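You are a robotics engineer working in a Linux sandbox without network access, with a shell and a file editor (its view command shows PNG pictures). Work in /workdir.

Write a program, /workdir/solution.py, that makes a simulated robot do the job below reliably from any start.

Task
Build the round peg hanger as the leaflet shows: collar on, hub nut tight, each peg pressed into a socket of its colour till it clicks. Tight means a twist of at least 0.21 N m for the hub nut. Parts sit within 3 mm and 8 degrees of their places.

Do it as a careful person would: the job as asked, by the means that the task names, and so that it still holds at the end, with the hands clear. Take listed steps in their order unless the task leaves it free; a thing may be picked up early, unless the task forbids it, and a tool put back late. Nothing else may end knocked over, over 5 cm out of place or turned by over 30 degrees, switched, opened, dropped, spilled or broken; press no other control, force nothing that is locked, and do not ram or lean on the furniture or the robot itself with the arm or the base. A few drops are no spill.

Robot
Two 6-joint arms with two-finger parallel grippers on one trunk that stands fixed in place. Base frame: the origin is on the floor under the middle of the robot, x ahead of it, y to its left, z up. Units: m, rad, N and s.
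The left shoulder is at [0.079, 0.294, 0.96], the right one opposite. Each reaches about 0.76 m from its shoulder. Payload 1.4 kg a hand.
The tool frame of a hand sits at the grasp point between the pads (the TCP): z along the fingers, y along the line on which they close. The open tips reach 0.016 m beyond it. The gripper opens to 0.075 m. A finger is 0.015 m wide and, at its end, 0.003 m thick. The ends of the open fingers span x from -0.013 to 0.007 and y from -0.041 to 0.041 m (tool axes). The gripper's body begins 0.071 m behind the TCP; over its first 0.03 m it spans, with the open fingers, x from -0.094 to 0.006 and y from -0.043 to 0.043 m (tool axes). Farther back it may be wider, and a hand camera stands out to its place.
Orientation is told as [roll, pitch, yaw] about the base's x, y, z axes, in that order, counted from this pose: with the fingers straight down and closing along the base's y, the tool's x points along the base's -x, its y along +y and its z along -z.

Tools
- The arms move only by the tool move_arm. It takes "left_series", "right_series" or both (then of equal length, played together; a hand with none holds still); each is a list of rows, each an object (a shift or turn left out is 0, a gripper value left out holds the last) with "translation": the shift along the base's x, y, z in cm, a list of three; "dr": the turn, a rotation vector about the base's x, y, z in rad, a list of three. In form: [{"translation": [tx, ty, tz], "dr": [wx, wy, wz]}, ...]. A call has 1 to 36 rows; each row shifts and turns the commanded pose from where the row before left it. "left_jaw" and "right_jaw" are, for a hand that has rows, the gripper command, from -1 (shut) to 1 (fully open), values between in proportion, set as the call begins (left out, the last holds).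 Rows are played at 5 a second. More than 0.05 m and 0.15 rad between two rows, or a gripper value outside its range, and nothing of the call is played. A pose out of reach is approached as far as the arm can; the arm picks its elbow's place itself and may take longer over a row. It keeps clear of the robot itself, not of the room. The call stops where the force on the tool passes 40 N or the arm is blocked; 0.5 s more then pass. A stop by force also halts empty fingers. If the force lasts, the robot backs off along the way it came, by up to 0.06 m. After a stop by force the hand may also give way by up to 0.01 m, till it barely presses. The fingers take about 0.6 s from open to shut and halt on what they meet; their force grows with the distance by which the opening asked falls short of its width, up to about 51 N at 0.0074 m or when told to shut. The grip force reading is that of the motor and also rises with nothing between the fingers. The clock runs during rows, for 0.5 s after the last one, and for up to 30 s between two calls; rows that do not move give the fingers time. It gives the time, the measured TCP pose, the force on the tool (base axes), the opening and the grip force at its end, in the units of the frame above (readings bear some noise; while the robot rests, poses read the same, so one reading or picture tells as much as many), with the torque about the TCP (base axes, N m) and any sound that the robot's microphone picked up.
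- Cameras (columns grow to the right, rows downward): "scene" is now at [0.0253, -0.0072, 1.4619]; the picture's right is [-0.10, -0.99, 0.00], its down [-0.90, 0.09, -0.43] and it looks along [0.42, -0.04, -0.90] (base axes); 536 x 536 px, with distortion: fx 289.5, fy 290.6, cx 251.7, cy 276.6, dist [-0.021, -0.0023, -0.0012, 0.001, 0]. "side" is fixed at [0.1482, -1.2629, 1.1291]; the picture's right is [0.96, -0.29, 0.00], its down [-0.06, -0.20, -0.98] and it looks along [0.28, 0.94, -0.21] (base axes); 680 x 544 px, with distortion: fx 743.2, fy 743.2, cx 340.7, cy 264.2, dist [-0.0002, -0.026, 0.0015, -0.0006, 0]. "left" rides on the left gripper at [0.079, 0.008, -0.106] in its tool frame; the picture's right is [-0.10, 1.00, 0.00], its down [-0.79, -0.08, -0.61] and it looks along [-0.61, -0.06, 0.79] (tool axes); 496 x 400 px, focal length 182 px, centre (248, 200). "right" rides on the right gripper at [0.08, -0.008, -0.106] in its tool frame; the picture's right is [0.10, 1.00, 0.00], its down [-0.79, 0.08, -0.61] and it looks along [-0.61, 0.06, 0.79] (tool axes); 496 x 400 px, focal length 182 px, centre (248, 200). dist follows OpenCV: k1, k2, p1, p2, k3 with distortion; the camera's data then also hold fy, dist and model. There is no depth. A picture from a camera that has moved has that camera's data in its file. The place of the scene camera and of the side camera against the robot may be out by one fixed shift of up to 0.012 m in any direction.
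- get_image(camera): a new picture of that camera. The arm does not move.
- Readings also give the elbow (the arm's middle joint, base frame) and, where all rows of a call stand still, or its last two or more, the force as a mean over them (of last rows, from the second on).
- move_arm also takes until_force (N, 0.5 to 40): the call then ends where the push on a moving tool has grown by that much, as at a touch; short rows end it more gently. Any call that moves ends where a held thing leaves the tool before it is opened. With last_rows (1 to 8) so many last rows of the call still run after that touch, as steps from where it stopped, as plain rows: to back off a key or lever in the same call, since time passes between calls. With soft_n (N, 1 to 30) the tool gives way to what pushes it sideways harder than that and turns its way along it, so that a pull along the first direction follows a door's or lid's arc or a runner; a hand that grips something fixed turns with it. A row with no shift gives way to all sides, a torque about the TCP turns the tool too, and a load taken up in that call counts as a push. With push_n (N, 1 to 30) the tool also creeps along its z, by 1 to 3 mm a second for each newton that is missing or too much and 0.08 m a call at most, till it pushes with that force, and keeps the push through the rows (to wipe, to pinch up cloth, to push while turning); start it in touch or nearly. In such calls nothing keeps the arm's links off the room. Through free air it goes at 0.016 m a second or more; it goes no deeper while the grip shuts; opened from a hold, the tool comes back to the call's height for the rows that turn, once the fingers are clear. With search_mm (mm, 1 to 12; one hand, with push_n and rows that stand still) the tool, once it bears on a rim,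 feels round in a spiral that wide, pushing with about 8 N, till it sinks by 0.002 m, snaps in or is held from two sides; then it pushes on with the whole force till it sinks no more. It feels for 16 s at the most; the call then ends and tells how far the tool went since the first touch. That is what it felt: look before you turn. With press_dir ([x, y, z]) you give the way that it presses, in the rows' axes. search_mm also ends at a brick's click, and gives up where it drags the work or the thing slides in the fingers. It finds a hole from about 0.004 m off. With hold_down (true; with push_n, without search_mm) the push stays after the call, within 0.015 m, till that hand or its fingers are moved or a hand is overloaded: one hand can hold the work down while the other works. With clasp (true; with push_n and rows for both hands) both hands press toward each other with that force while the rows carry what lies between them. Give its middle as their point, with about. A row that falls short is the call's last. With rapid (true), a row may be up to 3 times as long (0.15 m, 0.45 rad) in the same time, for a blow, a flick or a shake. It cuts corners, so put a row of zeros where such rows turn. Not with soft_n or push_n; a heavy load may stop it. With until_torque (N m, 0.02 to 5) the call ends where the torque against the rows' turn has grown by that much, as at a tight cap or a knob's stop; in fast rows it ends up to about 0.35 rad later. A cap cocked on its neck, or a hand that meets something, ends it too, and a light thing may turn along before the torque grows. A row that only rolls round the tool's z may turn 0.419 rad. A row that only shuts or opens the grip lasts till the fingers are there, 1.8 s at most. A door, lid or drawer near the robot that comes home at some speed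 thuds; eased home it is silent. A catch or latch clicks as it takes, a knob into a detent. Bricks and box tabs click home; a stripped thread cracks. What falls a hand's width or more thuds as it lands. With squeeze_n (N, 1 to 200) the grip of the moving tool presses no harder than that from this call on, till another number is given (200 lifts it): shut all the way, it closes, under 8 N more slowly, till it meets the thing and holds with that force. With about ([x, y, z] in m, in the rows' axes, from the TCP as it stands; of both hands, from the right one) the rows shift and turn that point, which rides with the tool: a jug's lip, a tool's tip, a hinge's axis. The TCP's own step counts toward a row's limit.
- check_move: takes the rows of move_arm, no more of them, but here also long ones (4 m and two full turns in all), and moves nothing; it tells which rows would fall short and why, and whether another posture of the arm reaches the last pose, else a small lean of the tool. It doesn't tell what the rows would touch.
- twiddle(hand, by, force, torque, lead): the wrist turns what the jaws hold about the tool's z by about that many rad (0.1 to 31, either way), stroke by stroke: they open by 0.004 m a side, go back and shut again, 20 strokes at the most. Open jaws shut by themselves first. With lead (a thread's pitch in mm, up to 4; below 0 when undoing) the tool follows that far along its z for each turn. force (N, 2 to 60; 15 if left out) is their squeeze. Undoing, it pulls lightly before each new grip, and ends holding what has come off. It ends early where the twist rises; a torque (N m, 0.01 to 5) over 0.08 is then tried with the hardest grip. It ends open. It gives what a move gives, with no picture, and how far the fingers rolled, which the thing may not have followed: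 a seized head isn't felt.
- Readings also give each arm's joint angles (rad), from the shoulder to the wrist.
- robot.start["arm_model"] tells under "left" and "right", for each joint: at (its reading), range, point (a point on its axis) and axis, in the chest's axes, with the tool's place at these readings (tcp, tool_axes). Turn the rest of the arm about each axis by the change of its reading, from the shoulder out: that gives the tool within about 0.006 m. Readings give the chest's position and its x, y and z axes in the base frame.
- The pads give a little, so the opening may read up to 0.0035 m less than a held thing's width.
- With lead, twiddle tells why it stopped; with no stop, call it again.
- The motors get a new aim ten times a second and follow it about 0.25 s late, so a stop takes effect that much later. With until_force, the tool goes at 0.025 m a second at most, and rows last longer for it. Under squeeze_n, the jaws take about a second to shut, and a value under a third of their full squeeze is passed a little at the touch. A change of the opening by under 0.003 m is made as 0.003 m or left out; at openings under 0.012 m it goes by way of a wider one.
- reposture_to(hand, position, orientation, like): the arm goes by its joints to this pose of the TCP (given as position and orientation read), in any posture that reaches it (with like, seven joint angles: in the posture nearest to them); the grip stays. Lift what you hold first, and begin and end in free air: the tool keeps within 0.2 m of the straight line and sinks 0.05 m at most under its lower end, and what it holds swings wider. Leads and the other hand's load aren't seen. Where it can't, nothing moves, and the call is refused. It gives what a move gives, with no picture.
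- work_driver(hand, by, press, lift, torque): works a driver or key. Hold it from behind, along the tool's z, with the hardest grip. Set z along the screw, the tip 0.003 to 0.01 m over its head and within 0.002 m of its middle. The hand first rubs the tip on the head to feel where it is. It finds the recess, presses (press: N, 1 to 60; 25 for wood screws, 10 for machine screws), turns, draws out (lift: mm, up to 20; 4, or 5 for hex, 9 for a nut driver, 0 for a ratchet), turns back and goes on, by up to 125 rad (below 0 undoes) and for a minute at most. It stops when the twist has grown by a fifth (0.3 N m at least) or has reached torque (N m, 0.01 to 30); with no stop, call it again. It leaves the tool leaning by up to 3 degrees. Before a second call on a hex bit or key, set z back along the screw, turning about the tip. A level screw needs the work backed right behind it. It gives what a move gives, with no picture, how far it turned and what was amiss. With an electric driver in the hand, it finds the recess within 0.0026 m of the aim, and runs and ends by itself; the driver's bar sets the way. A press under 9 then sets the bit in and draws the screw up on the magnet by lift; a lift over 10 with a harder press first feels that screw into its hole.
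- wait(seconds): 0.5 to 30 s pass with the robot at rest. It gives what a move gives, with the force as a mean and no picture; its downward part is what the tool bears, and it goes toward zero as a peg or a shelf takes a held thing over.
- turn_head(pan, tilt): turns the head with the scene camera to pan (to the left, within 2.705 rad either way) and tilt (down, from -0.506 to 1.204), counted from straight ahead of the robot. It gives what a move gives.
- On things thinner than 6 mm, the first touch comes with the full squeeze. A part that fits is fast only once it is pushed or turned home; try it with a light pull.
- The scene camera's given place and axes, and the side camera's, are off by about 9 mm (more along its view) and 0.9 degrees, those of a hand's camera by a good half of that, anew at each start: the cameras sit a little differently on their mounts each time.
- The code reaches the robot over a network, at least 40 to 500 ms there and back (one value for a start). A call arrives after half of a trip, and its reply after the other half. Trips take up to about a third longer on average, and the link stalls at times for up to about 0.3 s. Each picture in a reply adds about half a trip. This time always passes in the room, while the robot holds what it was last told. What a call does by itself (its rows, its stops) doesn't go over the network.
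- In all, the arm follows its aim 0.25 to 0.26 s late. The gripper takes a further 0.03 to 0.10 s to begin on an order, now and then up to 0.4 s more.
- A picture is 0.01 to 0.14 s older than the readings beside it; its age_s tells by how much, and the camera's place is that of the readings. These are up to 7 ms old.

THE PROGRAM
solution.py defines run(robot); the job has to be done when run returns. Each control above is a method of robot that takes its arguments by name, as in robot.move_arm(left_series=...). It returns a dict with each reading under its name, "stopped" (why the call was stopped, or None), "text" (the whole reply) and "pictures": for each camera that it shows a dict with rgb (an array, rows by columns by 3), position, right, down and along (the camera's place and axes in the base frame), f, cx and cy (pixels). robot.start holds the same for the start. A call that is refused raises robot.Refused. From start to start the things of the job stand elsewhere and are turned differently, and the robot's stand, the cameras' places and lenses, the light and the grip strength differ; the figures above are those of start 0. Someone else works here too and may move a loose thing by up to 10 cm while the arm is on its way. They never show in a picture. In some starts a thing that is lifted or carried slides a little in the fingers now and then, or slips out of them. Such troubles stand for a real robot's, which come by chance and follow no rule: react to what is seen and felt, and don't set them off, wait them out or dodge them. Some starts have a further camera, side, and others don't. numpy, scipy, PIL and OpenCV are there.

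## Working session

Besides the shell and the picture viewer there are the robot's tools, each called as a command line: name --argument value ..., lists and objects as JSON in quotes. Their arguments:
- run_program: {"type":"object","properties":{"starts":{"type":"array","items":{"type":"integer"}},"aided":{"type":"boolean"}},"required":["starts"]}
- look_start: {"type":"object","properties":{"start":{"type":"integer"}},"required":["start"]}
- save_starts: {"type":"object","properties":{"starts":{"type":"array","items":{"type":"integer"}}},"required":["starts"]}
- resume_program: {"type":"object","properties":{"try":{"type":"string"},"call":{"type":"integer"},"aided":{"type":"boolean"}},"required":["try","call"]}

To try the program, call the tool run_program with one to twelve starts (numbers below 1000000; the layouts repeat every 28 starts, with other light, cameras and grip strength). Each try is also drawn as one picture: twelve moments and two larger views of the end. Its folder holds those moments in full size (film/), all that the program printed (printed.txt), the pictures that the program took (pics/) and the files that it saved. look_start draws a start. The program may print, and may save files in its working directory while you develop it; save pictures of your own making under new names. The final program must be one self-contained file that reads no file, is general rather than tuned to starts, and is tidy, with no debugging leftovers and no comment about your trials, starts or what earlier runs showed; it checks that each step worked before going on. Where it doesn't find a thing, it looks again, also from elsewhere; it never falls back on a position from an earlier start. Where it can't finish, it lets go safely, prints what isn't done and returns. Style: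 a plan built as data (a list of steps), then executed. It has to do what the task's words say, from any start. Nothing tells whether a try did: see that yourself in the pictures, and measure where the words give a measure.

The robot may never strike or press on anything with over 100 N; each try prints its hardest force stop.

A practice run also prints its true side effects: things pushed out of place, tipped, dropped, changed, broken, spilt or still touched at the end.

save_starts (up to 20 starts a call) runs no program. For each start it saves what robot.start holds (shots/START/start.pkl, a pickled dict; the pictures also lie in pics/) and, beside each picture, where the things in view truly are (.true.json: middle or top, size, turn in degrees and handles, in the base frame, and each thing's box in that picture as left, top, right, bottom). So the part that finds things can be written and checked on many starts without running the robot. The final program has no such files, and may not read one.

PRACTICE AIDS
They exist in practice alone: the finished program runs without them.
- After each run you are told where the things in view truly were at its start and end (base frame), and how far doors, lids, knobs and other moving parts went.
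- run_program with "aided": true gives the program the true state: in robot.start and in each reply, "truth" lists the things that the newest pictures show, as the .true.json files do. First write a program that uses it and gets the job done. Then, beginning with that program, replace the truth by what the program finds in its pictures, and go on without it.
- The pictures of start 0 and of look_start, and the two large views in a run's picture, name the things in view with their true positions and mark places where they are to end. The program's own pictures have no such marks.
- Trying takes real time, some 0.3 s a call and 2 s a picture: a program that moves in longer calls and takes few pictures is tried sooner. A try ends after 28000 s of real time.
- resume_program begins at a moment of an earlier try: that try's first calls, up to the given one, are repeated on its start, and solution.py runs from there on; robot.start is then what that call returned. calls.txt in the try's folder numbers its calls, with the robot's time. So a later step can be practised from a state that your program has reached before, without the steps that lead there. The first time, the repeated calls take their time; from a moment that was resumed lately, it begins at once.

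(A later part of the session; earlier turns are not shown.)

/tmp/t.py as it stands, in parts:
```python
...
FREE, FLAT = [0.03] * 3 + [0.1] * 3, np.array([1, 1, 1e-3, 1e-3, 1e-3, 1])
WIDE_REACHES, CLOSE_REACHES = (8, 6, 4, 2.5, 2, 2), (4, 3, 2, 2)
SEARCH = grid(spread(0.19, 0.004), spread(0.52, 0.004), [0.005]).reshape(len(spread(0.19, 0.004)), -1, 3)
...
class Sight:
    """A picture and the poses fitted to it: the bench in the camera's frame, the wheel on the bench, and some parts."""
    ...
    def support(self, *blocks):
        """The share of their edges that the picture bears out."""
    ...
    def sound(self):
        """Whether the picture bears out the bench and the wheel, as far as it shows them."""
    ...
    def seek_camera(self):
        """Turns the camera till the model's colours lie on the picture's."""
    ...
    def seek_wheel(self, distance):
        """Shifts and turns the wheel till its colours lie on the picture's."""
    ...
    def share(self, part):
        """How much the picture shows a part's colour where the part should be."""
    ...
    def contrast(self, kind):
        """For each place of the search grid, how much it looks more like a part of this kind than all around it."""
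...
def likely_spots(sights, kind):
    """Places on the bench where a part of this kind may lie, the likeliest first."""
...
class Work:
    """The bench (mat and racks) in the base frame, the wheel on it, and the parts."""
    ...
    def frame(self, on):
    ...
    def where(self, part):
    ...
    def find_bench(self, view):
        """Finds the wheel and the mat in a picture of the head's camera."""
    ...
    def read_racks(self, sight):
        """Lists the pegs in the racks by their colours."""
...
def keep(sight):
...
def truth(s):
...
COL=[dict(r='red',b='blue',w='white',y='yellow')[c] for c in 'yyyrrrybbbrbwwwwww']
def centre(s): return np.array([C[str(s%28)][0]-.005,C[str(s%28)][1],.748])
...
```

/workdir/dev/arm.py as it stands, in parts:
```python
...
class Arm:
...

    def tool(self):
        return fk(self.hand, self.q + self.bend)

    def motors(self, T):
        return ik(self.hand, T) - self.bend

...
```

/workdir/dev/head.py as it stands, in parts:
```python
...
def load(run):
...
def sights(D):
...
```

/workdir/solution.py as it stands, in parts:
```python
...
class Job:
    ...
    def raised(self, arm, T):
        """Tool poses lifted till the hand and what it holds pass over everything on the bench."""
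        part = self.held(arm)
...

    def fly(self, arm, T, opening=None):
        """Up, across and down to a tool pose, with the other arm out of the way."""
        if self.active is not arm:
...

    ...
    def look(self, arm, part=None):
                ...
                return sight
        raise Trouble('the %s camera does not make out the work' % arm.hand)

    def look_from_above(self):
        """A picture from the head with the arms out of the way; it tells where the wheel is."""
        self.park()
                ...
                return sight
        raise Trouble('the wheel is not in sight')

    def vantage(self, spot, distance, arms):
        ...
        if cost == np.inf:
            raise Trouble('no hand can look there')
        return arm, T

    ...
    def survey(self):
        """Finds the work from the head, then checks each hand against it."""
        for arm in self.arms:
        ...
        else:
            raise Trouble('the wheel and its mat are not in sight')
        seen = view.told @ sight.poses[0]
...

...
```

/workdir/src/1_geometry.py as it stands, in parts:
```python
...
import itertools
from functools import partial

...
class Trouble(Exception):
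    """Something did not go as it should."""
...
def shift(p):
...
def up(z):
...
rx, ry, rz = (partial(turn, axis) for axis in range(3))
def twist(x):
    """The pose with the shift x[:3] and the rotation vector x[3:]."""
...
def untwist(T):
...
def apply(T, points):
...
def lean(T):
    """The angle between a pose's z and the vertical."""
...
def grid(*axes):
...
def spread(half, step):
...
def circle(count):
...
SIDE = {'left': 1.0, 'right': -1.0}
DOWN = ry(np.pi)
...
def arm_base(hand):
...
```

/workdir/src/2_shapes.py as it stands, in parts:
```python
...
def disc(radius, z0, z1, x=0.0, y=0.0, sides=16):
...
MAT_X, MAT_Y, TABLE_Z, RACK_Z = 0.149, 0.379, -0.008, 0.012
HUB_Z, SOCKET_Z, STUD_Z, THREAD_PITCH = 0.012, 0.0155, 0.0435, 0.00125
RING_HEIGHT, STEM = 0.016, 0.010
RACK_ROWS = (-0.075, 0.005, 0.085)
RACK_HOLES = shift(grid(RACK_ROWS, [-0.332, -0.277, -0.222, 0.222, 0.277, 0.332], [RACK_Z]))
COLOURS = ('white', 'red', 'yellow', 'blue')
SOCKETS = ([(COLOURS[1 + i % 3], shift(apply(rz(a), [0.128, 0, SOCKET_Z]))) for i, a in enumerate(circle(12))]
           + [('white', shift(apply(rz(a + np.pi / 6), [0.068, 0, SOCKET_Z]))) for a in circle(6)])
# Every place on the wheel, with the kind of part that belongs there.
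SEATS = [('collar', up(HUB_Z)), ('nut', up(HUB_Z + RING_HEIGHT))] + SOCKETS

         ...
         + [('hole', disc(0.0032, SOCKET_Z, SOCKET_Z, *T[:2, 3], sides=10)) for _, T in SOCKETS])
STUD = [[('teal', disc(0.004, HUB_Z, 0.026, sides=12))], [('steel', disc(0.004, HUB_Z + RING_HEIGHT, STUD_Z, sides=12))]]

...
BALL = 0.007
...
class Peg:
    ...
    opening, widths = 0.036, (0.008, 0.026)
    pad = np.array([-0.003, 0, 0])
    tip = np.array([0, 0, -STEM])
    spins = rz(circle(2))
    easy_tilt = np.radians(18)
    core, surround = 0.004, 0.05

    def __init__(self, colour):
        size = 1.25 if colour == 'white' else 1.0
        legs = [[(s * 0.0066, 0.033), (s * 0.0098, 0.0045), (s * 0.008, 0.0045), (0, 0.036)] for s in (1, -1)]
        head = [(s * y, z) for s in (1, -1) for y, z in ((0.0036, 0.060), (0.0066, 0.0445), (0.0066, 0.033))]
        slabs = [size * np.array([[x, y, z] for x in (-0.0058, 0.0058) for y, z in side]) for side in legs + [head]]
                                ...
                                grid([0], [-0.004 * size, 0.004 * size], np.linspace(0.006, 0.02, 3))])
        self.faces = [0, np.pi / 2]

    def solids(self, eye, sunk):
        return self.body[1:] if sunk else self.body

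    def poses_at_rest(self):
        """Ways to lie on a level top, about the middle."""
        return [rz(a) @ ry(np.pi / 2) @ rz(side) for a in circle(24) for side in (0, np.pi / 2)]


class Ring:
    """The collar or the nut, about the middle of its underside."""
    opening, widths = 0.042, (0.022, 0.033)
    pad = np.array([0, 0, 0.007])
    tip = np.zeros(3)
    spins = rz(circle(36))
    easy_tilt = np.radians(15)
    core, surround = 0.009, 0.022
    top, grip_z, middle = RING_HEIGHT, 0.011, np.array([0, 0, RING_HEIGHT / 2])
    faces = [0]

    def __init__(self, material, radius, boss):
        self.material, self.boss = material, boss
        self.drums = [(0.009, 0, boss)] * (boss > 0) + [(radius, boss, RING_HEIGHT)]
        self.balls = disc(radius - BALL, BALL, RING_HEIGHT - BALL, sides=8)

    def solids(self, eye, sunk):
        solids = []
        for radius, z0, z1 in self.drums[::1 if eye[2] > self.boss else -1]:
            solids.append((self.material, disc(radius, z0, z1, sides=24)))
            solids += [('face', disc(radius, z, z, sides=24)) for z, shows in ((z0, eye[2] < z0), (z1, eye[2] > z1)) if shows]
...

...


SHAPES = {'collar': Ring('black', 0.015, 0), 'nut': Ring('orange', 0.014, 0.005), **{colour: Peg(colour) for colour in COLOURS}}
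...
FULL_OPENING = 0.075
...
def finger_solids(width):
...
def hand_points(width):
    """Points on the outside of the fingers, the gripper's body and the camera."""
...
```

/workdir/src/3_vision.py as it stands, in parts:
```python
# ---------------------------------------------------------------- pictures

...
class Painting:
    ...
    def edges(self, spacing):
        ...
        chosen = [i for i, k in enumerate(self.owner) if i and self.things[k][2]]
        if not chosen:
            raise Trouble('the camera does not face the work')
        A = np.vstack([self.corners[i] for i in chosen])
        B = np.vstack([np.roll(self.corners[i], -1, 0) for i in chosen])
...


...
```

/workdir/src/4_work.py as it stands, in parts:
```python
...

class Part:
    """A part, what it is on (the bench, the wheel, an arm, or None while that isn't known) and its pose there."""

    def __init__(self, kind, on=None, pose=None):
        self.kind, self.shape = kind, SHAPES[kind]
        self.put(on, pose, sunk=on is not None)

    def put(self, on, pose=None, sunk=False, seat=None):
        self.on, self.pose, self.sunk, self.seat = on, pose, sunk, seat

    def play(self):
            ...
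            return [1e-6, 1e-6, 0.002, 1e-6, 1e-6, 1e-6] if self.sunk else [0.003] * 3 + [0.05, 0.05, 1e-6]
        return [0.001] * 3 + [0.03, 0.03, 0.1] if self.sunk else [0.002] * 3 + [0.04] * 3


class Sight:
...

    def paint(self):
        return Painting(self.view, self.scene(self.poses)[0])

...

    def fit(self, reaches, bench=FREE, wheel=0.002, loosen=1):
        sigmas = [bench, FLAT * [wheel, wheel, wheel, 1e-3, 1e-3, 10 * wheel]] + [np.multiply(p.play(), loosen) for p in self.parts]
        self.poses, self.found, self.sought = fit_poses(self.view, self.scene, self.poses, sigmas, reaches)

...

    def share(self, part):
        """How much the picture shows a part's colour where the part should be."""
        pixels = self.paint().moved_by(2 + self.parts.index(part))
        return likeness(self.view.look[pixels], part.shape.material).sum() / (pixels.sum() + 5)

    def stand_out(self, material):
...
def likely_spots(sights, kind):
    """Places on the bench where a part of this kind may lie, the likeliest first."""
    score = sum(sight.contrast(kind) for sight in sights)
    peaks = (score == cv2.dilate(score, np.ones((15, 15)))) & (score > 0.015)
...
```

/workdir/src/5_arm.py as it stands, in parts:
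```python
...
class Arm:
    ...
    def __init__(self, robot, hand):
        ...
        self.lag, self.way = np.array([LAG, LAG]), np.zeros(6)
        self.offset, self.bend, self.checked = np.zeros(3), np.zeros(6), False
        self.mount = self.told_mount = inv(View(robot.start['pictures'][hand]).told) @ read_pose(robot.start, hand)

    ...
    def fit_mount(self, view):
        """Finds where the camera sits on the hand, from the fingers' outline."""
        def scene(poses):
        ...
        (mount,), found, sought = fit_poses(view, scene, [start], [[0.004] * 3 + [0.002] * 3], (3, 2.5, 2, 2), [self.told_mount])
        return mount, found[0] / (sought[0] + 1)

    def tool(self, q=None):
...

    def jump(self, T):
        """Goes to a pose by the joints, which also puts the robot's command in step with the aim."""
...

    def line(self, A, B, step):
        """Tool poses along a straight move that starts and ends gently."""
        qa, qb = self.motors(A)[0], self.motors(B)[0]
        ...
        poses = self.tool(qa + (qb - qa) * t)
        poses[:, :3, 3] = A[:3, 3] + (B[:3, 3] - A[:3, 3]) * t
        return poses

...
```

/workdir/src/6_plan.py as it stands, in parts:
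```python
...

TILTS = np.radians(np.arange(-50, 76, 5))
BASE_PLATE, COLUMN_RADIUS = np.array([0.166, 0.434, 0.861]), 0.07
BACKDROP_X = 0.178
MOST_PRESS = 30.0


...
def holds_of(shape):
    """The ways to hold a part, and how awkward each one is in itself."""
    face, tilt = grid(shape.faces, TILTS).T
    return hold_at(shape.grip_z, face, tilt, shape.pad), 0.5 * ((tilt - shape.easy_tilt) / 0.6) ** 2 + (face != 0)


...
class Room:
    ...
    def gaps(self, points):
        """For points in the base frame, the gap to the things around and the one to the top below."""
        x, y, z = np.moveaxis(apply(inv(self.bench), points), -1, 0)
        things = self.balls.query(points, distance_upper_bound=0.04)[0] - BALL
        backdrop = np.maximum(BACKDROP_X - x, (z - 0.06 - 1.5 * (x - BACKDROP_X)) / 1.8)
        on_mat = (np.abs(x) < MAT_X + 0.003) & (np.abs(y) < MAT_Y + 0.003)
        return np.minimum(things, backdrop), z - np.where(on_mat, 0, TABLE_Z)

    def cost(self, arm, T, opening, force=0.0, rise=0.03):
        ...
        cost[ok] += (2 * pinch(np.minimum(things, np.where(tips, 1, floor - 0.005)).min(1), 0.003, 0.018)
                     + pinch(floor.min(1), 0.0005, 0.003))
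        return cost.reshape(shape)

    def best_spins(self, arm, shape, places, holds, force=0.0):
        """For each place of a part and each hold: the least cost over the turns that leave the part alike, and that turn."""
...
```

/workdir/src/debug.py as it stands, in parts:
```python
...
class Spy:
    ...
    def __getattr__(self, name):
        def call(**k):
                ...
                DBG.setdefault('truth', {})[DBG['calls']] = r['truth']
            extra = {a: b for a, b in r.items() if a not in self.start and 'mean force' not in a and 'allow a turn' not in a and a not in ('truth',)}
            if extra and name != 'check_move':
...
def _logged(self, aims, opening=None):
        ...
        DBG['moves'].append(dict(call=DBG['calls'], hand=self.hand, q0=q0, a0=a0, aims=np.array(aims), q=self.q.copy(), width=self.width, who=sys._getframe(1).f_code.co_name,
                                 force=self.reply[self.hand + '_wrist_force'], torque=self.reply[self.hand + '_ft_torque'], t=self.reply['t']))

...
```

```bash
cd /workdir && python3 - <<'E'
def sub(f,a,b,n=1):
    s=open(f).read(); assert s.count(a)>=1,(f,a); open(f,'w').write(s.replace(a,b,n))
# shapes
sub('src/2_shapes.py',"RING_HEIGHT, STEM = 0.016, 0.010\n","RING_HEIGHT, STEM, THREAD_START = 0.016, 0.010, 0.035\nSNUG_Z = HUB_Z + RING_HEIGHT\n")
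sub('src/2_shapes.py',"('nut', up(HUB_Z + RING_HEIGHT))]","('nut', up(THREAD_START))]")
sub('src/2_shapes.py',"disc(0.004, HUB_Z + RING_HEIGHT, STUD_Z, sides=12)","disc(0.004, SNUG_Z, STUD_Z, sides=12)")
sub('src/2_shapes.py',"""    pad = np.array([-0.003, 0, 0])
""","""    pads = np.array([[-0.003, 0, 0], [0.003, 0, 0.012]])
""")
sub('src/2_shapes.py',"""    core, surround = 0.004, 0.05
""","""    core, surround = 0.004, 0.05
    faces = [0, np.pi / 2]
    # Turns in which it may be found, and in which it may be laid down.
    found_in = np.array([rz(a) @ ry(np.pi / 2) @ rz(face) for face in faces for a in circle(36)])
    laid_in = found_in[:36:3]
""")
sub('src/2_shapes.py',"""        self.faces = [0, np.pi / 2]

    def solids(self, eye, sunk):
        return self.body[1:] if sunk else self.body

    def poses_at_rest(self):
        \"\"\"Ways to lie on a level top, about the middle.\"\"\"
        return [rz(a) @ ry(np.pi / 2) @ rz(side) for a in circle(24) for side in (0, np.pi / 2)]
""","""
    def solids(self, eye, sunk):
        return self.body[1:] if sunk else self.body

    def entry(self, place):
        \"\"\"How far above its place the part begins to go in.\"\"\"
        return STEM
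""")
sub('src/2_shapes.py',"""    pad = np.array([0, 0, 0.007])
    tip = np.zeros(3)
    spins = rz(circle(36))
""","""    pads = np.array([[0, 0, 0.007]])
    tip = np.zeros(3)
""")
sub('src/2_shapes.py',"""    faces = [0]

    def __init__(self, material, radius, boss):
        self.material, self.boss = material, boss
""","""    faces = [0]
    laid_in = np.array([np.eye(4)] + [rz(a) @ ry(np.pi / 2) for a in circle(12)])

    def __init__(self, material, radius, boss):
        self.material, self.boss = material, boss
        self.spins = rz(circle(24))
        tilts = (0.45, 0.85, np.pi / 2) + (2.6,) * (boss > 0)
        self.found_in = np.array([np.eye(4)] + [rz(a) @ ry(tilt) for a in circle(12) for tilt in tilts] + [DOWN] * (boss > 0))
        if not boss:
            self.spins = np.vstack([self.spins, self.spins @ up(RING_HEIGHT) @ DOWN])
""")
sub('src/2_shapes.py',"""    def poses_at_rest(self):
        \"\"\"Ways to lie on a level top or over an edge, about the middle.\"\"\"
        tilted = [rz(a) @ ry(tilt) for a in circle(12) for tilt in (0.45, 0.85, np.pi / 2)]
        return [np.eye(4)] + tilted + [ry(np.pi)] * (self.boss > 0)
""","""    def entry(self, place):
        return STUD_Z - place[2, 3]
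""")
# work
sub('src/4_work.py','''class Part:
    """A part, what it is on (the bench, the wheel, an arm, or None while that isn't known) and its pose there."""

    def __init__(self, kind, on=None, pose=None):
        self.kind, self.shape = kind, SHAPES[kind]
        self.put(on, pose, sunk=on is not None)

    def put(self, on, pose=None, sunk=False, seat=None):
        self.on, self.pose, self.sunk, self.seat = on, pose, sunk, seat
''','''def floor_at(P):
    """The height of the mat or the table under points of the bench."""
    return np.where((np.abs(P[..., 0]) < MAT_X + 0.002) & (np.abs(P[..., 1]) < MAT_Y + 0.002), 0, TABLE_Z)


def at_rest(shape, turned, spot):
    """The pose of a part that is let down with its middle over a spot of the bench."""
    T = shift([*spot[:2], 0]) @ turned @ shift(-shape.middle)
    P = apply(T, np.vstack([points for _, points in shape.solids(np.zeros(3), False)]))
    return up((floor_at(P) - P[:, 2]).max()) @ T


class Part:
    """A part, what it is on (the bench, the wheel, an arm, or None while that isn't known) and its pose there.

    It is sunk while it is in a hole or on the stud, has a seat once that is its own, and is done once it is home there.
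    """

    def __init__(self, kind, on=None, pose=None):
        self.kind, self.shape, self.done = kind, SHAPES[kind], False
        self.put(on, pose, sunk=on is not None)

    def put(self, on, pose=None, sunk=False, seat=None):
        self.on, self.pose, self.sunk, self.seat = on, pose, sunk, seat
''')
sub('src/4_work.py','''        return [0.001] * 3 + [0.03, 0.03, 0.1] if self.sunk else [0.002] * 3 + [0.04] * 3''','''        return [0.001, 0.001, 0.002, 0.03, 0.03, 0.1] if self.sunk else [0.002] * 3 + [0.04] * 3''')
sub('src/4_work.py','''    def fit(self, reaches, bench=FREE, wheel=0.002, loosen=1):
        sigmas = [bench, FLAT * [wheel, wheel, wheel, 1e-3, 1e-3, 10 * wheel]] + [np.multiply(p.play(), loosen) for p in self.parts]
''','''    def fit(self, reaches, wheel=0.002):
        sigmas = [FREE, FLAT * [wheel, wheel, wheel, 1e-3, 1e-3, 10 * wheel]] + [part.play() for part in self.parts]
''')
sub('src/4_work.py','''    def share(self, part):
        """How much the picture shows a part's colour where the part should be."""
        pixels = self.paint().moved_by(2 + self.parts.index(part))
        return likeness(self.view.look[pixels], part.shape.material).sum() / (pixels.sum() + 5)
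''','''    def seek_slide(self):
        """Slides and turns the held part between the fingers till its outline lies on the picture's."""
        for twists in (grid(spread(0.012, 0.002), [0], spread(0.012, 0.002), [0], spread(0.5, 0.04), [0]),
                       grid(spread(0.003, 0.001), [0], spread(0.003, 0.001), [0], spread(0.1, 0.02), [0])):
            self.poses[2] = match_outline(self.view, self.scene(self.poses)[0], 2, self.arm.mount, twists)[0] @ self.poses[2]

    def make_out(self, shape, guesses, reach):
        """The pose on the bench, near one of the guesses, at which a loose part fits the picture best, and how well (0 to 1)."""
        bench = self.poses[0]
        view = self.view.window(apply(bench @ guesses[0], shape.middle), shape.surround + reach + 0.01)
        fingers = [(finger_solids(self.arm.width), self.arm.mount, [])]

        def scene(poses):
            T = bench @ poses[0]
            return [(shape.solids(inv(T)[:3, 3], False), T, [0])] + fingers, [T @ shift(shape.middle)]

        def slid(T, twists):
            move, clear = match_outline(view, scene([T])[0], 0, bench, twists)
            return move @ T, clear

        def fitted(T):
            middle = shift(shape.middle)
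            (T,), found, sought = fit_poses(view, lambda poses: scene([poses[0] @ inv(middle)]), [T @ middle],
                                            [[0.003] * 3 + [0.25, 0.25, 0.1 if isinstance(shape, Peg) else 1e-6]], (3, 2, 2))
            return T @ inv(middle), slid(T @ inv(middle), np.zeros((1, 6)))[1] * found[0] / (sought[0] + 3)
        tries = sorted((slid(T, planar(reach, 0.0012, [0])) for T in guesses), key=lambda tried: -tried[1])
        return max((fitted(T) for T, _ in tries[:8]), key=lambda tried: tried[1])
''')
sub('src/3_vision.py','''        if not chosen:
            raise Trouble('the camera does not face the work')
''','''        if not chosen:
            return np.zeros((0, 3)), np.zeros((0, 2)), *np.zeros((3, 0), int)
''')
# arm
sub('src/5_arm.py','''        self.offset, self.bend, self.checked = np.zeros(3), np.zeros(6), False
''','''        self.offset, self.bend, self.checked, self.failed_at = np.zeros(3), np.zeros(6), False, []
''')
sub('src/5_arm.py','''    def jump(self, T):''','''    def let_go(self, opening):
        self.play([self.q] * 3, opening)

    def twist_felt(self):
        return self.reply[self.hand + '_ft_torque'][2]

    def jump(self, T):''')
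sub('src/5_arm.py','''    def line(self, A, B, step):
        """Tool poses along a straight move that starts and ends gently."""''','''    def line(self, A, B, step, straight=True):
        """Tool poses along a move that starts and ends gently: straight, or as the joints swing."""''')
sub('src/5_arm.py','''        poses[:, :3, 3] = A[:3, 3] + (B[:3, 3] - A[:3, 3]) * t
''','''        if straight:
            poses[:, :3, 3] = A[:3, 3] + (B[:3, 3] - A[:3, 3]) * t
''')
# plan
s=open('src/6_plan.py').read()
s=s.replace("TILTS = np.radians(np.arange(-50, 76, 5))","TILTS = np.radians(np.r_[-180:-50:10, -50:70:5, 70:180:10])")
s=s.replace('''    face, tilt = grid(shape.faces, TILTS).T
    return hold_at(shape.grip_z, face, tilt, shape.pad), 0.5 * ((tilt - shape.easy_tilt) / 0.6) ** 2 + (face != 0)
''','''    pad, face, tilt = grid(range(len(shape.pads)), shape.faces, TILTS).T
    return (hold_at(shape.grip_z, face, tilt, shape.pads[pad.astype(int)]),
            np.minimum(0.5 * ((tilt - shape.easy_tilt) / 0.6) ** 2, 3) + (face != 0) + 4 * pad)
''')
s=s.replace('''        on_mat = (np.abs(x) < MAT_X + 0.003) & (np.abs(y) < MAT_Y + 0.003)
        return np.minimum(things, backdrop), z - np.where(on_mat, 0, TABLE_Z)
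''','''        return np.minimum(things, backdrop), z - floor_at(P)
''').replace('''        x, y, z = np.moveaxis(apply(inv(self.bench), points), -1, 0)
''','''        P = apply(inv(self.bench), points)
        x, _, z = np.moveaxis(P, -1, 0)
''')
s=s.replace('''                     + pinch(floor.min(1), 0.0005, 0.003))
''','''                     + pinch(floor.min(1), 0.0005, 0.003))
        for failed in arm.failed_at:
            cost += 3 * ramp(norm(apply(T, hand[::9]) - apply(failed, hand[::9]), axis=2).mean(1), 0.04, 0.01)
''')
s=s.replace("MOST_PRESS = 30.0\n","")
open('src/6_plan.py','w').write(s)
E
cat > src/7_job.py <<'E'
# ---------------------------------------------------------------- getting about and seeing

SAFE_Z = 0.115
FAIR_FIT = 0.3


class Station:
    """The robot at the work: moves its arms about and keeps the model of the work true to its pictures."""

    def __init__(self, robot):
        self.robot, self.work = robot, Work()
        self.arms = [Arm(robot, hand) for hand in SIDE]
        self.active, self.aimed_at, self.sights, self.seen_from_head = None, None, [], None

    def held(self, arm):
        return next((part for part in self.work.parts if part.on is arm), None)

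    def raised(self, arm, T):
        """Tool poses lifted till the hand and what it holds pass over everything on the bench."""
        part = self.held(arm)
        points = np.vstack([hand_points(arm.opening)] + ([apply(part.pose, part.shape.balls)] if part else []))
        lowest = apply(T, points)[..., 2].min(-1) - BALL
        return up(np.maximum(self.work.bench[2, 3] + SAFE_Z - lowest, 0)) @ T

    def fly(self, arm, T, opening=None):
        """Up, across and down to a tool pose, with the other arm out of the way."""
        if self.active is not arm:
            self.park()
        self.active = arm
        if not arm.in_step:
            self.rise(arm)
        A, B = self.raised(arm, arm.tool()), self.raised(arm, T)
        path = [arm.line(arm.tool(), A, 0.04), self.raised(arm, arm.line(A, B, 0.04, straight=False)), arm.line(B, T, 0.03)]
        arm.glide(arm.motors(np.vstack(path))[0], opening)

    def rise(self, arm):
        arm.travel([self.raised(arm, arm.tool())], step=0.02)
        if not arm.in_step:
            arm.jump(arm.tool())

    def rest_pose(self, arm):
        return shift(arm_base(arm.hand)) @ rz(0.85 * SIDE[arm.hand]) @ shift([0.28, 0, 0.02]) @ DOWN

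    def park(self):
        if self.active:
            self.fly(self.active, self.rest_pose(self.active))
        self.active = None

    def glance(self, arm, part=None):
        """Takes a picture from a hand and lays the model over it."""
        view = arm.view()
        for searches in range(3):
            sight = Sight(self.work, view, arm.mount @ inv(arm.tool()) @ self.work.bench, [part] if part else [], arm)
            sight.balance()
            if searches or not arm.checked:
                sight.seek_camera()
                sight.balance()
            if searches > 1:
                sight.seek_wheel(0.12)
            sight.fit(WIDE_REACHES)
            jump = sight.tool()[:3, 3] - arm.tool()[:3, 3]
            note('look', searches, sight.found.astype(int), sight.sought.astype(int), 'jump', jump * 1000, 'wheel', untwist(sight.poses[1])[[0, 1, 5]] * 1000, *([untwist(inv(part.pose) @ sight.poses[2]) * 1000] if part else []))  # DEV
            keep(sight)  # DEV
            if sight.sound() and norm(jump) < (0.03 if arm.checked else 0.06):
                return sight
        raise Trouble('the %s camera does not make out the work' % arm.hand)

    def look(self, arm, part=None):
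        """Corrects by a picture where a hand and the wheel are."""
        sight = self.glance(arm, part)
        arm.correct(sight.tool())
        self.work.wheel = sight.poses[1]
        return sight

    def look_at_held(self, arm, part):
        """Corrects, too, how the hand holds its part."""
        sight = self.look(arm, part)
        if sight.support(2) < 0.55:
            other = Sight(self.work, sight.view, sight.poses[0], [part], arm)
            other.seek_slide()
            other.fit(CLOSE_REACHES)
            note('slide', sight.support(2), other.support(2), untwist(inv(part.pose) @ other.poses[2]) * 1000)  # DEV
            sight = other if other.support(2) > sight.support(2) + 0.15 else sight
        if sight.support(2) > FAIR_FIT:
            part.pose = sight.poses[2]

    def look_from_above(self):
        """A picture from the head with the arms out of the way; it tells where the wheel is."""
        self.park()
        for searches in range(2):
            view = View(self.robot.get_image(camera='scene')['pictures']['scene'])
            sight = Sight(self.work, view, self.seen_from_head)
            sight.balance()
            if searches:
                sight.seek_wheel(0.13)
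            sight.fit((3, 2, 2, 2), wheel=0.005)
            note('head', sight.found.astype(int), sight.sought.astype(int), 'wheel', untwist(sight.poses[1])[[0, 1, 5]] * 1000)  # DEV
            keep(sight)  # DEV
            if sight.support(1) > 0.35:
                self.work.wheel = sight.poses[1]
                return sight
        raise Trouble('the wheel is not in sight')

    def look_toward(self, spot, distance, arms):
        """Looks at a spot of the bench from the pose that best shows it between the fingers."""
        yaw, tilt = grid(circle(24), np.radians(np.arange(-50, 51, 10))).T
        room, choices = Room(self.work), []
        for arm in arms:
            poses = self.raised(arm, self.work.bench @ shift(spot) @ hold_at(0, yaw, tilt, distance * inv(arm.mount)[:3, 2]))
            cost = room.cost(arm, poses, FULL_OPENING, rise=0) + 0.5 * tilt ** 2 + 0.1 * arm.motors(poses)[0][:, 5] ** 2
            choices.append((cost.min() + 0.5 * (arm is not self.active), arm, poses[cost.argmin()]))
        cost, arm, self.aimed_at = min(choices, key=lambda choice: choice[0])
        if cost == np.inf:
            raise Trouble('no hand can look there')
        self.fly(arm, self.aimed_at, FULL_OPENING)
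        if not arm.checked:
            arm.find_mount()
        return self.look(arm)

    def survey(self):
        """Finds the work from the head, then checks each hand against it."""
        self.work = Work()
        for arm in self.arms:
            arm.jump(self.rest_pose(arm))
        for pan, tilt in ((0, 1.05), (-0.35, 0.95), (0.35, 0.95), (0, 0.75)):
            self.robot.turn_head(pan=pan, tilt=tilt)
            view = View(self.robot.get_image(camera='scene')['pictures']['scene'])
            sight = self.work.find_bench(view)
            keep(sight)  # DEV
            if min(sight.support(0), sight.support(1)) > 0.35:
                break
        else:
            raise Trouble('the wheel and its mat are not in sight')
        seen = view.told @ sight.poses[0]
        self.work.bench = shift(seen[:3, 3]) @ rz(np.arctan2(seen[1, 0], seen[0, 0]))
        self.work.wheel, self.seen_from_head = sight.poses[1], sight.poses[0]
        self.work.read_racks(sight)
        note('bench', untwist(self.work.bench) * 1000, ''.join(p.kind[0] for p in self.work.parts))  # DEV
        self.sights = [sight] + [self.look_toward([0, 0.2 * SIDE[arm.hand], 0], 0.2, [arm]) for arm in self.arms[::-1]]

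    def find(self, part):
        """Finds a loose part: by the latest pictures, else by new ones from the head and from all over the bench."""
        tried = []
        for area in [None, 'all'] + list(grid([-0.08, 0.08], [0, 0.2, -0.2, 0.38, -0.38], [0])):
            if area is not None:
                self.sights = [self.look_from_above() if isinstance(area, str) else self.look_toward(area, 0.2, self.arms)]
            fresh = [spot for spot in likely_spots(self.sights, part.kind) if all(norm(spot - old) > 0.02 for old in tried)]
            for spot in fresh[:2]:
                tried.append(spot)
                sight = self.look_toward(spot, 0.12, self.arms)
                for near in [seen for seen in likely_spots([sight], part.kind)[:2] if norm(seen - spot) > 0.015] + [spot]:
                    pose, fit = sight.make_out(part.shape, [at_rest(part.shape, R, near) for R in part.shape.found_in], 0.02)
                    note('find', part.kind, near[:2] * 1000, 'fit %.2f' % fit, apply(pose, part.shape.middle) * 1000, 'axis', pose[:3, 2] * 100)  # DEV
                    if fit > FAIR_FIT:
                        return part.put('bench', pose)
        raise Trouble('the %s part is nowhere to be seen' % part.kind)


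E
cat > src/8_job.py <<'E'
# ---------------------------------------------------------------- the job

Place = namedtuple('Place', 'on pose sunk seat')
Way = namedtuple('Way', 'cost arm part spin hold place')
PRESSES = (12.0, 18.0, 24.0, 30.0)
LIGHT_PRESS = 4.0
FREE_SPOTS = grid([-0.1, 0, 0.1], [-0.17, 0.17], [0])
# The twist that the wrist reads while the nut runs free, and how much more is asked of it.
IDLE_TWIST, TIGHT_TWIST, SLIP_TWIST = 0.10, 0.38, 0.28


class Job(Station):
    def __init__(self, robot):
        super().__init__(robot)
        self.least_press = 0

    # -------- choosing

    def seats(self, kind):
        taken = [part.seat for part in self.work.parts]
        return [Place('wheel', pose, True, i) for i, (name, pose) in enumerate(SEATS) if name == kind and i not in taken]

    def ways(self, parts, places):
        """For each part (rows) and each place (columns), the easiest way to bring it there."""
        shape, ways = parts[0].shape, {}
        for arm in self.arms:
            held = self.held(arm)
            holds, awkward = (inv(held.pose)[None], 0) if held else holds_of(shape)
            taking = [(np.zeros((1, 1)), np.eye(4)[None, None]) if part is held else
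                      Room(self.work, part).best_spins(arm, shape, [self.work.where(part)], holds)
                      for part in parts if part is held or not isinstance(part.on, Arm)]
            usable = np.flatnonzero(np.min([cost[0] for cost, _ in taking] + [np.full(len(holds), np.inf)], axis=0) < np.inf)
            if not len(usable):
                continue
            room = Room(self.work, parts[0] if len(parts) == 1 else None)
            force = PRESSES[-2] if isinstance(shape, Peg) and places[0].on == 'wheel' else 0
            putting, turns = room.best_spins(arm, shape, [self.work.frame(p.on) @ p.pose for p in places], holds[usable], force)
            for (i, part), (j, place) in itertools.product(enumerate(parts), enumerate(places)):
                cost, spins = taking[i]
                total = (cost[0] + awkward)[usable] + putting[j] + 0.3 * (arm is not self.active)
                k = total.argmin()
                way = Way(total[k], arm, part, spins[0, usable[k]], holds[usable[k]], place._replace(pose=place.pose @ turns[j, k]))
                ways[i, j] = min(way, ways.get((i, j), way), key=lambda way: way.cost)
        nowhere = Way(np.inf, None, None, None, None, None)
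        return [[ways.get((i, j), nowhere) for j in range(len(places))] for i in range(len(parts))]

    def detour(self, part, seats):
        """The easiest way to a place where a part can be taken anew, so that it then gets to a seat."""
        room, shape = Room(self.work, part), part.shape
        spots = sorted(FREE_SPOTS, key=lambda spot: -room.gaps(apply(self.work.bench, disc(0.03, 0.01, 0.03, *spot[:2])))[0].min())
        places = [Place('bench', at_rest(shape, R, spot), False, None) for spot in spots[:3] for R in shape.laid_in]
        if isinstance(shape, Peg):
            standing = [other.pose[:3, 3] for other in self.work.parts if other.on == 'bench']
            places += [Place('bench', hole, True, None) for hole in RACK_HOLES if all(norm(hole[:3, 3] - p) > 0.02 for p in standing)]
        there = sorted((way for way in self.ways([part], places)[0] if way.cost < np.inf), key=lambda way: way.cost)
        was, best = (part.on, part.pose, part.sunk), Way(np.inf, None, None, None, None, None)
        for way in there:
            if way.cost < best.cost:
                part.put(*way.place)
                onward = min(other.cost for other in self.ways([part], seats)[0])
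                best = min(best, way._replace(cost=way.cost + onward + 2), key=lambda way: way.cost)
        part.put(*was)
        return best

    def choose(self, kind):
        """The next part of a kind and its way. Loose parts come first, and far seats before near ones."""
        parts, seats = [part for part in self.work.parts if part.kind == kind and part.seat is None], self.seats(kind)
        parts = [part for part in parts if not part.sunk][:1] or parts
        ways = self.ways(parts, seats)
        pairs = zip(*linear_sum_assignment([[min(way.cost, 99) for way in row] for row in ways]))
        i, j = max(pairs, key=lambda pair: seats[pair[1]].pose[0, 3] + 0.03 * (ways[pair[0]][pair[1]].arm is self.active))
        way = ways[i][j]
        if way.cost > 7:
            way = min(way, self.detour(parts[i], seats if len(parts) == 1 else [seats[j]]), key=lambda way: way.cost)
        if way.cost == np.inf:
            raise Trouble('no hand can bring the %s part to its seat' % kind)
        note('way', kind, way.arm.hand, 'cost %.1f' % way.cost, way.part.pose[:3, 3] * 1000, 'to', way.place.on, way.place.seat, 'tilt %.0f' % np.degrees(lean(way.hold @ DOWN)), 'hold', way.hold[:3, 3] * 1000)  # DEV
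        return way

    # -------- handling

    def close_on(self, arm, part, hold):
        """Comes down on a part and shuts the fingers on it."""
        def goal(gap):
            T = self.work.where(part) @ hold
            toward = np.array([0, 0, 1]) - T[2, 1] * T[:3, 1]
            return shift(gap * toward / norm(toward)) @ T
        self.aimed_at = goal(0)
        self.fly(arm, self.raised(arm, goal(0.025)), part.shape.opening)
        for gap in (0.025, 0.002):
            self.sights = [self.look(arm)]
            if not part.sunk:
                pose, fit = self.sights[0].make_out(part.shape, [part.pose], 0.008)
                note('again fit %.2f' % fit, untwist(inv(part.pose) @ pose) * 1000)  # DEV
                part.put(*(('bench', pose) if fit > FAIR_FIT else (None,)))
                if part.on is None:
                    raise Trouble('the %s part is no longer where it was' % part.kind)
            arm.travel([goal(gap)], step=0.025)
        arm.settle(goal(0), np.zeros(3), 0.0015, 0.0015, tries=3)
        arm.grip(0)
        out = untwist(inv(arm.tool()) @ goal(0))
        note('grip', 'width %.1f' % (arm.width * 1000), out * 1000)  # DEV
        if not part.shape.widths[0] < arm.width < part.shape.widths[1]:
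            arm.let_go(part.shape.opening)
            part.put(None)
            raise Trouble('the fingers missed the %s part' % part.kind)
        return twist(out * [1, 0, 1, 0, 1, 0]) @ inv(hold)

    def pick(self, arm, part, spin, hold):
        part.pose = part.pose @ spin
        part.put(arm, self.close_on(arm, part, hold))
        self.glance(arm, part)  # DEV
        arm.travel([up(0.02) @ arm.tool()], step=0.01)

    def goal(self, part, place, gap):
        """The tool's pose that puts a held part this high over its place."""
        return up(gap) @ self.work.frame(place.on) @ place.pose @ inv(part.pose)

    def line_up(self, arm, part, place, gap):
        """Brings a held part right over its place, till a picture shows it there."""
        for _ in range(5):
            self.look_at_held(arm, part)
            T, tip = self.goal(part, place, gap), apply(part.pose, part.shape.tip)
            miss = arm.miss(T, tip)
            note('miss', miss * 1000, untwist(T @ inv(arm.tool()))[3:] * 1000)  # DEV
            if norm(miss[:2]) < 0.0006 and abs(miss[2]) < 0.003:
                return
            arm.settle(T, tip, 0.0004, 0.002, tries=2)

    def push_in(self, arm, part, place):
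        """Lowers a lined-up part into its place and tells how high over it the part ended, or None if it missed."""
        entry, clicks = part.shape.entry(place.pose), isinstance(part.shape, Peg) and place.on == 'wheel'
        gaps = np.r_[entry + 0.001, np.arange(entry - 0.002, 0.001, -0.004)]
        for force in PRESSES[self.least_press:] if clicks else (LIGHT_PRESS,):
            try:
                arm.press([self.goal(part, place, gap) for gap in np.r_[gaps, 0, 0, 0]], np.r_[0 * gaps, force / 2, force, force],
                          apply(part.pose, part.shape.tip))
            except Trouble as trouble:
                if 'snap' not in arm.heard:
                    raise trouble
            note('press', force, arm.heard, arm.reply[arm.hand + '_wrist_force'], arm.miss(self.goal(part, place, 0), apply(part.pose, part.shape.tip)) * 1000)  # DEV
            if 'snap' in arm.heard:
                self.glance(arm, part)  # DEV
                self.least_press = max(PRESSES.index(force) - 1, 0)
                return 0.0
            sight, gaps = self.glance(arm, part), gaps[:0]
            seen = inv(self.work.frame(place.on) @ place.pose) @ sight.tool() @ sight.poses[2]
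            *across, high = apply(seen, part.shape.tip) - part.shape.tip
            note('pressed', np.r_[across, high] * 1000)  # DEV
            if high > entry - 0.002 or norm(across) > 0.003:
                return None
        return high

    def put(self, arm, part, place):
        """Carries a held part to a place, sets it in or down and lets go."""
        self.aimed_at = self.goal(part, place, 0)
        self.fly(arm, self.raised(arm, self.aimed_at))
        self.look_at_held(arm, part)
        entry = part.shape.entry(place.pose) if place.sunk else 0
        for _ in range(4):
            arm.travel([self.goal(part, place, entry + 0.012)], step=0.025)
            self.line_up(arm, part, place, entry + 0.004)
            high = self.push_in(arm, part, place) if place.sunk else arm.travel([self.goal(part, place, 0)], step=0.004) or 0
            if high is not None:
                break
        else:
            raise Trouble('the %s part does not go in' % part.kind)
        part.put(*place._replace(pose=up(high) @ place.pose))
        arm.let_go(part.shape.opening)
        arm.travel([up(0.03) @ arm.tool()], step=0.02)
        self.check_seat(arm, part)

    def check_seat(self, arm, part):
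        sight = self.look(arm, part)
        self.sights = [sight]
        if part.seat is not None:
            high = sight.poses[2][2, 3] - SEATS[part.seat][1][2, 3]
            note('seat', part.kind, part.seat, 'high %.1f' % (high * 1000), 'support %.2f' % sight.support(2))  # DEV
            part.pose, part.done = sight.poses[2], True
        elif not part.sunk:
            part.put(None)

    # -------- the steps of the plan

    def mount(self, kind):
        """Brings one more part of a kind to its seat."""
        for _ in range(3):
            for part in self.work.parts:
                if part.on is None and part.kind == kind:
                    self.find(part)
            _, arm, part, spin, hold, place = self.choose(kind)
            if part.on is not arm:
                self.pick(arm, part, spin, hold)
            self.put(arm, part, place)
            if part.done:
                return
        raise Trouble('the %s part does not get to its seat' % kind)

    def longest_stroke(self, nut):
        """The arm and hold that turn the nut farthest in one go, with the first and last heading of that stroke."""
        room, hub, choices = Room(self.work, nut), self.work.where(nut)[:3, 3], []
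        for arm, tilt in itertools.product(self.arms, np.radians(np.arange(0, 46, 5))):
            out = hub - arm_base(arm.hand)
            headings = np.arctan2(out[1], out[0]) + spread(1.7, 0.1)
            hold = hold_at(nut.shape.grip_z, 0, tilt, nut.shape.pads[0])
            fine = room.cost(arm, shift(hub) @ rz(headings) @ hold, nut.shape.opening, PRESSES[0], rise=0) < 1.5
            runs = [list(run) for ok, run in itertools.groupby(range(len(fine)), fine.__getitem__) if ok]
            choices += [(len(run) - 30 * abs(tilt - nut.shape.easy_tilt) + (arm is self.active), arm, hold, headings[run[-1]], headings[run[0]])
                        for run in runs if len(run) > 6]
        if not choices:
            raise Trouble('no hand can turn the nut')
        return max(choices, key=lambda choice: choice[0])[1:]

    def tighten(self):
        """Screws the nut down stroke by stroke. The hand bears down, which keeps the wheel from turning along."""
        nut = next(part for part in self.work.parts if part.kind == 'nut')
        arm, hold, first, last = self.longest_stroke(nut)
        note('strokes', arm.hand, first, last, np.degrees(lean(hold @ DOWN)))  # DEV
        axis = inv(hold)[:3, 3]

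        def at(headings, sink=0.0):
            return shift(self.work.where(nut)[:3, 3]) @ up(-sink * THREAD_PITCH / (2 * np.pi)) @ rz(headings) @ hold

        def sweep(start, end):
            return np.linspace(start, end, int(abs(end - start) / 0.13) + 2)[1:]
        self.aimed_at = at(first)
        self.fly(arm, self.raised(arm, at(first)), nut.shape.opening)
        self.look(arm)
        arm.travel([up(0.002) @ at(first)], step=0.025)
        heading = first
        for _ in range(60):
            sight = self.look(arm, nut)
            if sight.support(2) > FAIR_FIT:
                nut.pose = sight.poses[2]
            free = (nut.pose[2, 3] - SNUG_Z - 0.0004) / THREAD_PITCH * 2 * np.pi
            arm.settle(at(heading), axis, 0.001, 0.0012, tries=3)
            arm.grip(0)
            note('stroke', 'z %.2f' % (nut.pose[2, 3] * 1000), 'width %.1f' % (arm.width * 1000))  # DEV
            if not nut.shape.widths[0] < arm.width < nut.shape.widths[1]:
                raise Trouble('the fingers missed the nut')
            start, twists = heading, [0.0]
            if free > 0.3:
                headings = sweep(start, max(start - free, last))
                arm.press(at(headings, start - headings), 5.0, axis)
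                heading = headings[-1]
                note('free', heading, arm.twist_felt())  # DEV
            for heading in sweep(heading, last) if free <= 0.3 else ():
                arm.press([at(heading, start - heading)], 8 + 12 * np.clip(twists[-1], 0, 0.5), axis)
                twists.append(arm.twist_felt() - IDLE_TWIST)
                note('turn %.2f twist %.2f' % (heading, twists[-1]))  # DEV
                if min(twists[-2:]) > TIGHT_TWIST or min(twists[-4:]) > SLIP_TWIST:
                    self.glance(arm)  # DEV
                    arm.let_go(nut.shape.opening)
                    self.look(arm, nut)  # DEV
                    arm.travel([up(0.03) @ arm.tool()], step=0.02)
                    self.look_from_above()
                    return
            arm.let_go(nut.shape.opening)
            arm.glide(arm.motors(at(sweep(heading, first), start - heading))[0])
            nut.pose = up((heading - start) * THREAD_PITCH / (2 * np.pi)) @ nut.pose
            heading = first
        raise Trouble('the nut does not get tight')

    def recover(self):
        """Gets the working hand clear after a trouble, and notes what it has lost."""
        arm = self.active
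        if arm is None:
            return
        if self.aimed_at is not None:
            arm.failed_at.append(self.aimed_at)
        part = self.held(arm)
        if part:
            arm.grip(0)
            if arm.width < part.shape.widths[0]:
                part.put(None)
                self.sights = []
        if not self.held(arm):
            arm.let_go(max(arm.opening, Ring.opening))
        self.rise(arm)


E
cat > src/9_run.py <<'E'
PLAN = ([('finding the work', Job.survey, ()),
         ('collar on', Job.mount, ('collar',)),
         ('hub nut on', Job.mount, ('nut',)),
         ('hub nut tight', Job.tighten, ())]
        + [('%s peg' % colour, Job.mount, (colour,)) for colour in COLOURS for name, _ in SOCKETS if name == colour]
        + [('hands clear', Job.park, ())])
ATTEMPTS = 6


def run(robot):
    job = Job(robot)
    for number, (name, step, arguments) in enumerate(PLAN):
        note('==', name)  # DEV
        for attempt in range(ATTEMPTS):
            try:
                if attempt:
                    job.recover()
                step(job, *arguments)
                break
            except (Trouble, robot.Refused) as trouble:
                note('TROUBLE', trouble)  # DEV
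                print('%s: %s' % (name, trouble))
        else:
            print('Not done: ' + ', '.join(name for name, _, _ in PLAN[number:]))
            return
    print('The hanger is built.')
E
python3 - <<'E'
def sub(f,a,b,n=1):
    s=open(f).read(); assert s.count(a)>=1,(f,a); open(f,'w').write(s.replace(a,b,n))
sub('/workdir/src/1_geometry.py','from functools import partial','from collections import namedtuple\nfrom functools import partial')
sub('/workdir/src/4_work.py','''    def paint(self):''','''    def tool(self):
        """Where the picture puts the tool, in the base frame."""
        return self.work.bench @ inv(self.poses[0]) @ self.arm.mount

    def paint(self):''')
sub('/workdir/src/4_work.py','''    score = sum(sight.contrast(kind) for sight in sights)''','''    score = sum((sight.contrast(kind) for sight in sights), np.zeros(SEARCH.shape[:2]))''')
sub('/workdir/src/5_arm.py','''        return mount, found[0] / (sought[0] + 1)
''','''        return untwist(inv(self.told_mount) @ mount), (found[0] / (sought[0] + 1)) ** 8

    def find_mount(self):
        fits, weights = zip(self.fit_mount(View(self.robot.start['pictures'][self.hand])), self.fit_mount(self.view()))
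        note('mounts', np.array(fits)[:, :3].ravel() * 1000, np.array(weights) ** .125 * 100)  # DEV
        self.mount = self.told_mount @ twist(np.average(fits, axis=0, weights=np.add(weights, 1e-9)))
''')
sub('/workdir/src/5_arm.py','''"""Finds where the camera sits on the hand, from the fingers' outline."""''','''"""How far the camera sits off its told place on the hand, from the open fingers' outline, and how far to trust that."""''')
sub('/workdir/src/debug.py',"'mean force' not in a and","'mean force' not in a and a != 'taken' and")
E
cat > v/plan.py <<'E'
class R: pass
AX={3:(48,-88),14:(48,-88),21:(48,180),20:(28,-88),25:(28,-88),7:(90,-90),9:(90,178)}
def setup(L):
    r=R(); r.start=pickle.load(open(f'shots/{L}/start.pkl','rb')); job=Job(r); w=job.work; w.bench=shift(centre(L)); tr=truth(L)
    for p in w.parts:
        t,a=np.radians(AX.get(L,(0,0)) if p.kind=='nut' else (0,0))
        p.put('bench',shift(tr[p.kind]-centre(L))@rz(a)@ry(t)@shift(-p.shape.middle))
    w.parts+=[Part(c,'bench',h) for c,h in zip(COL,RACK_HOLES)]
    return job
def note(*a): pass
def sim(job,kind):
    out=''
    for _ in range(3):
        try: way=job.choose(kind)
        except Trouble as t: return out+kind[0].upper()+'XXX '
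        job.active=way.arm; way.part.put(*way.place); t=np.degrees(np.arctan2(-way.hold[2,0],-way.hold[2,2]))
        out+='%s%s%.0f%s:%.0f%s'%(kind[0],way.arm.hand[0].upper(),-t,'f' if abs(way.hold[0,1])>.5 else '',way.cost,' ' if way.place.seat is not None else '>')
        if way.place.seat is not None: return out
    return out+'LOOP '
E
cat v/plan.py > v/t.py; cat >> v/t.py <<'E'
for L in map(int,sys.argv[1:]):
    t=time.time(); job=setup(L); s=sim(job,'collar')+sim(job,'nut')
    try:
        a,h,f,l=job.longest_stroke(job.work.parts[1]); s+='[%s%.0f %.1f] '%(a.hand[0],np.degrees(lean(h@DOWN)),f-l)
    except Trouble: s+='[XXX] '
    if L in (4,0,21,14,20,1,13,2): s+=''.join(sim(job,a[0]) for n,st,a in PLAN[4:-1])
    print(L,s,'%.0fs'%(time.time()-t))
E
./off.sh v/t.py $(seq 0 27)
```

```text
0 cR-25:2 nR-45:1 [r15 3.2] wR-35:0 wR-40:0 wR-30:0 wL-40:1 wL-35:0 wL-50:1 rR-45:1 rR-60:1 rL-30:0 rL-30:0 yR-45:6 yR-30:0 yR-25:0 yR-20:0 bR-35:1 bL-45:1 bR-20:0 bL-20:0  1s
1 cL15:2 nR-0:1 [r15 3.4] wR-20:0 wL-30:0 wL-20:0 wR-20:0 wR-10:0 wL-10:0 rL-45:1 rL-20:0 rR-20:0 rL10:1 yR-20:0 yR-20:0 yR-10:0 yR-5:0 bR-30:0 bR-20:0 bR-10:0 bL5:1  1s
2 cL-20:2 nR10:1 [r15 2.8] wR-30:0 wL-30:0 wL-20:0 wR-20:0 wR-20:0 wL-20:0 rL-45:1 rL-20:0 rL-50:1 rL-20:0 yL-65f:5 yR-25:0 yR-35:0 yR-20:0 bR-35:0 bL-25:0 bR-20:0 bL-20:0  1s
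3 cL-30:2 nR-25:1 [r15 3.4]  0s
4 cL-30:2 nR-30:1 [r30 2.0] wR-40:0 wL-40:1 wL-30:0 wR-30:0 wR-30:0 wL-30:0 rL-60:2 rL-20:0 rL-60:1 rL-20:0 yR-70:15>yL-45:6 yR-35:0 yR-45:0 yR-20:0 bR-45:5 bL-35:0 bR-20:0 bL-20:0  1s
5 cR-10:2 nR-0:0 [r15 3.4]  0s
6 cL20:2 nR-20:1 [r15 2.8]  0s
7 cL5:2 nR-70:7>nL45:2 [l15 3.4]  1s
8 cL5:2 nR-10:1 [r15 3.4]  0s
9 cL20:2 nR80:7>nR45:2 [r15 2.8]  1s
10 cL-20:3 nR-0:1 [r15 3.4]  0s
11 cL15:2 nR15:1 [r15 2.8]  0s
12 cR5:2 nR-0:0 [r15 3.4]  0s
13 cR5:2 nR-0:0 [r15 3.4] wR-20:0 wR-45:0 wR-20:0 wL-30:0 wL-30:0 wR-20:0 rR-40:0 rR-30:0 rL-20:0 rR-5:1 yR-25:0 yR-20:0 yR-20:0 yR-10:0 bR-20:0 bR-30:0 bR-20:0 bL-10:0  1s
14 cL20:2 nR-20:1 [r15 3.4] wR-20:0 wL-20:0 wL-15:0 wR-15:0 wR5:0 wL5:1 rL-30:0 rL-10:0 rL-30f:1 rR-0:3 yR-20:0 yR-10:0 yR5:0 yR-0:0 bR-20:0 bL-20:0 bR5:1 bL5f:2  1s
15 cR-10:2 nR-0:0 [r15 3.4]  0s
16 cL15:2 nR-0:1 [r15 3.4]  0s
17 cL-35:3 nR-0:1 [r15 3.4]  0s
18 cL15:2 nR-0:1 [r15 3.4]  0s
19 cL10:2 nR-0:1 [r15 3.4]  0s
20 cL5:2 nR-30:1 [l15 3.4] wL-35:0 wL-25:0 wL-20:0 wR-20:0 wR-30:0 wR-20:0 rL-40:1 rL-20:0 rL-40:0 rL-20:0 yL-40:2 yR-30:0 yR-50:0 yR-20:0 bR-40:1 bL-20:0 bR-20:0 bL-20:0  1s
21 cR15:2 nR70:10>nR50:3 [r15 3.4] wR-25:0 wL-30:0 wL-15:0 wR-10:0 wR-5:0 wR-15:0 rR-25:0 rR-10:0 rL-10:0 rR-5:0 yR-20:0 yR-20:0 yR5:0 yR-0:0 bR-20:0 bL-20:0 bR-5:0 bR-0:1  2s
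22 cL5:2 nR5:1 [r15 3.4]  0s
23 cR-40:3 nR15:1 [r15 3.2]  0s
24 cL-35:3 nR15:1 [r15 2.8]  0s
25 cR10:2 nR-5:1 [r15 3.4]  0s
26 cR20:2 nR10:1 [r15 3.4]  0s
27 cR10:2 nR5:0 [r15 3.4]  0s
```

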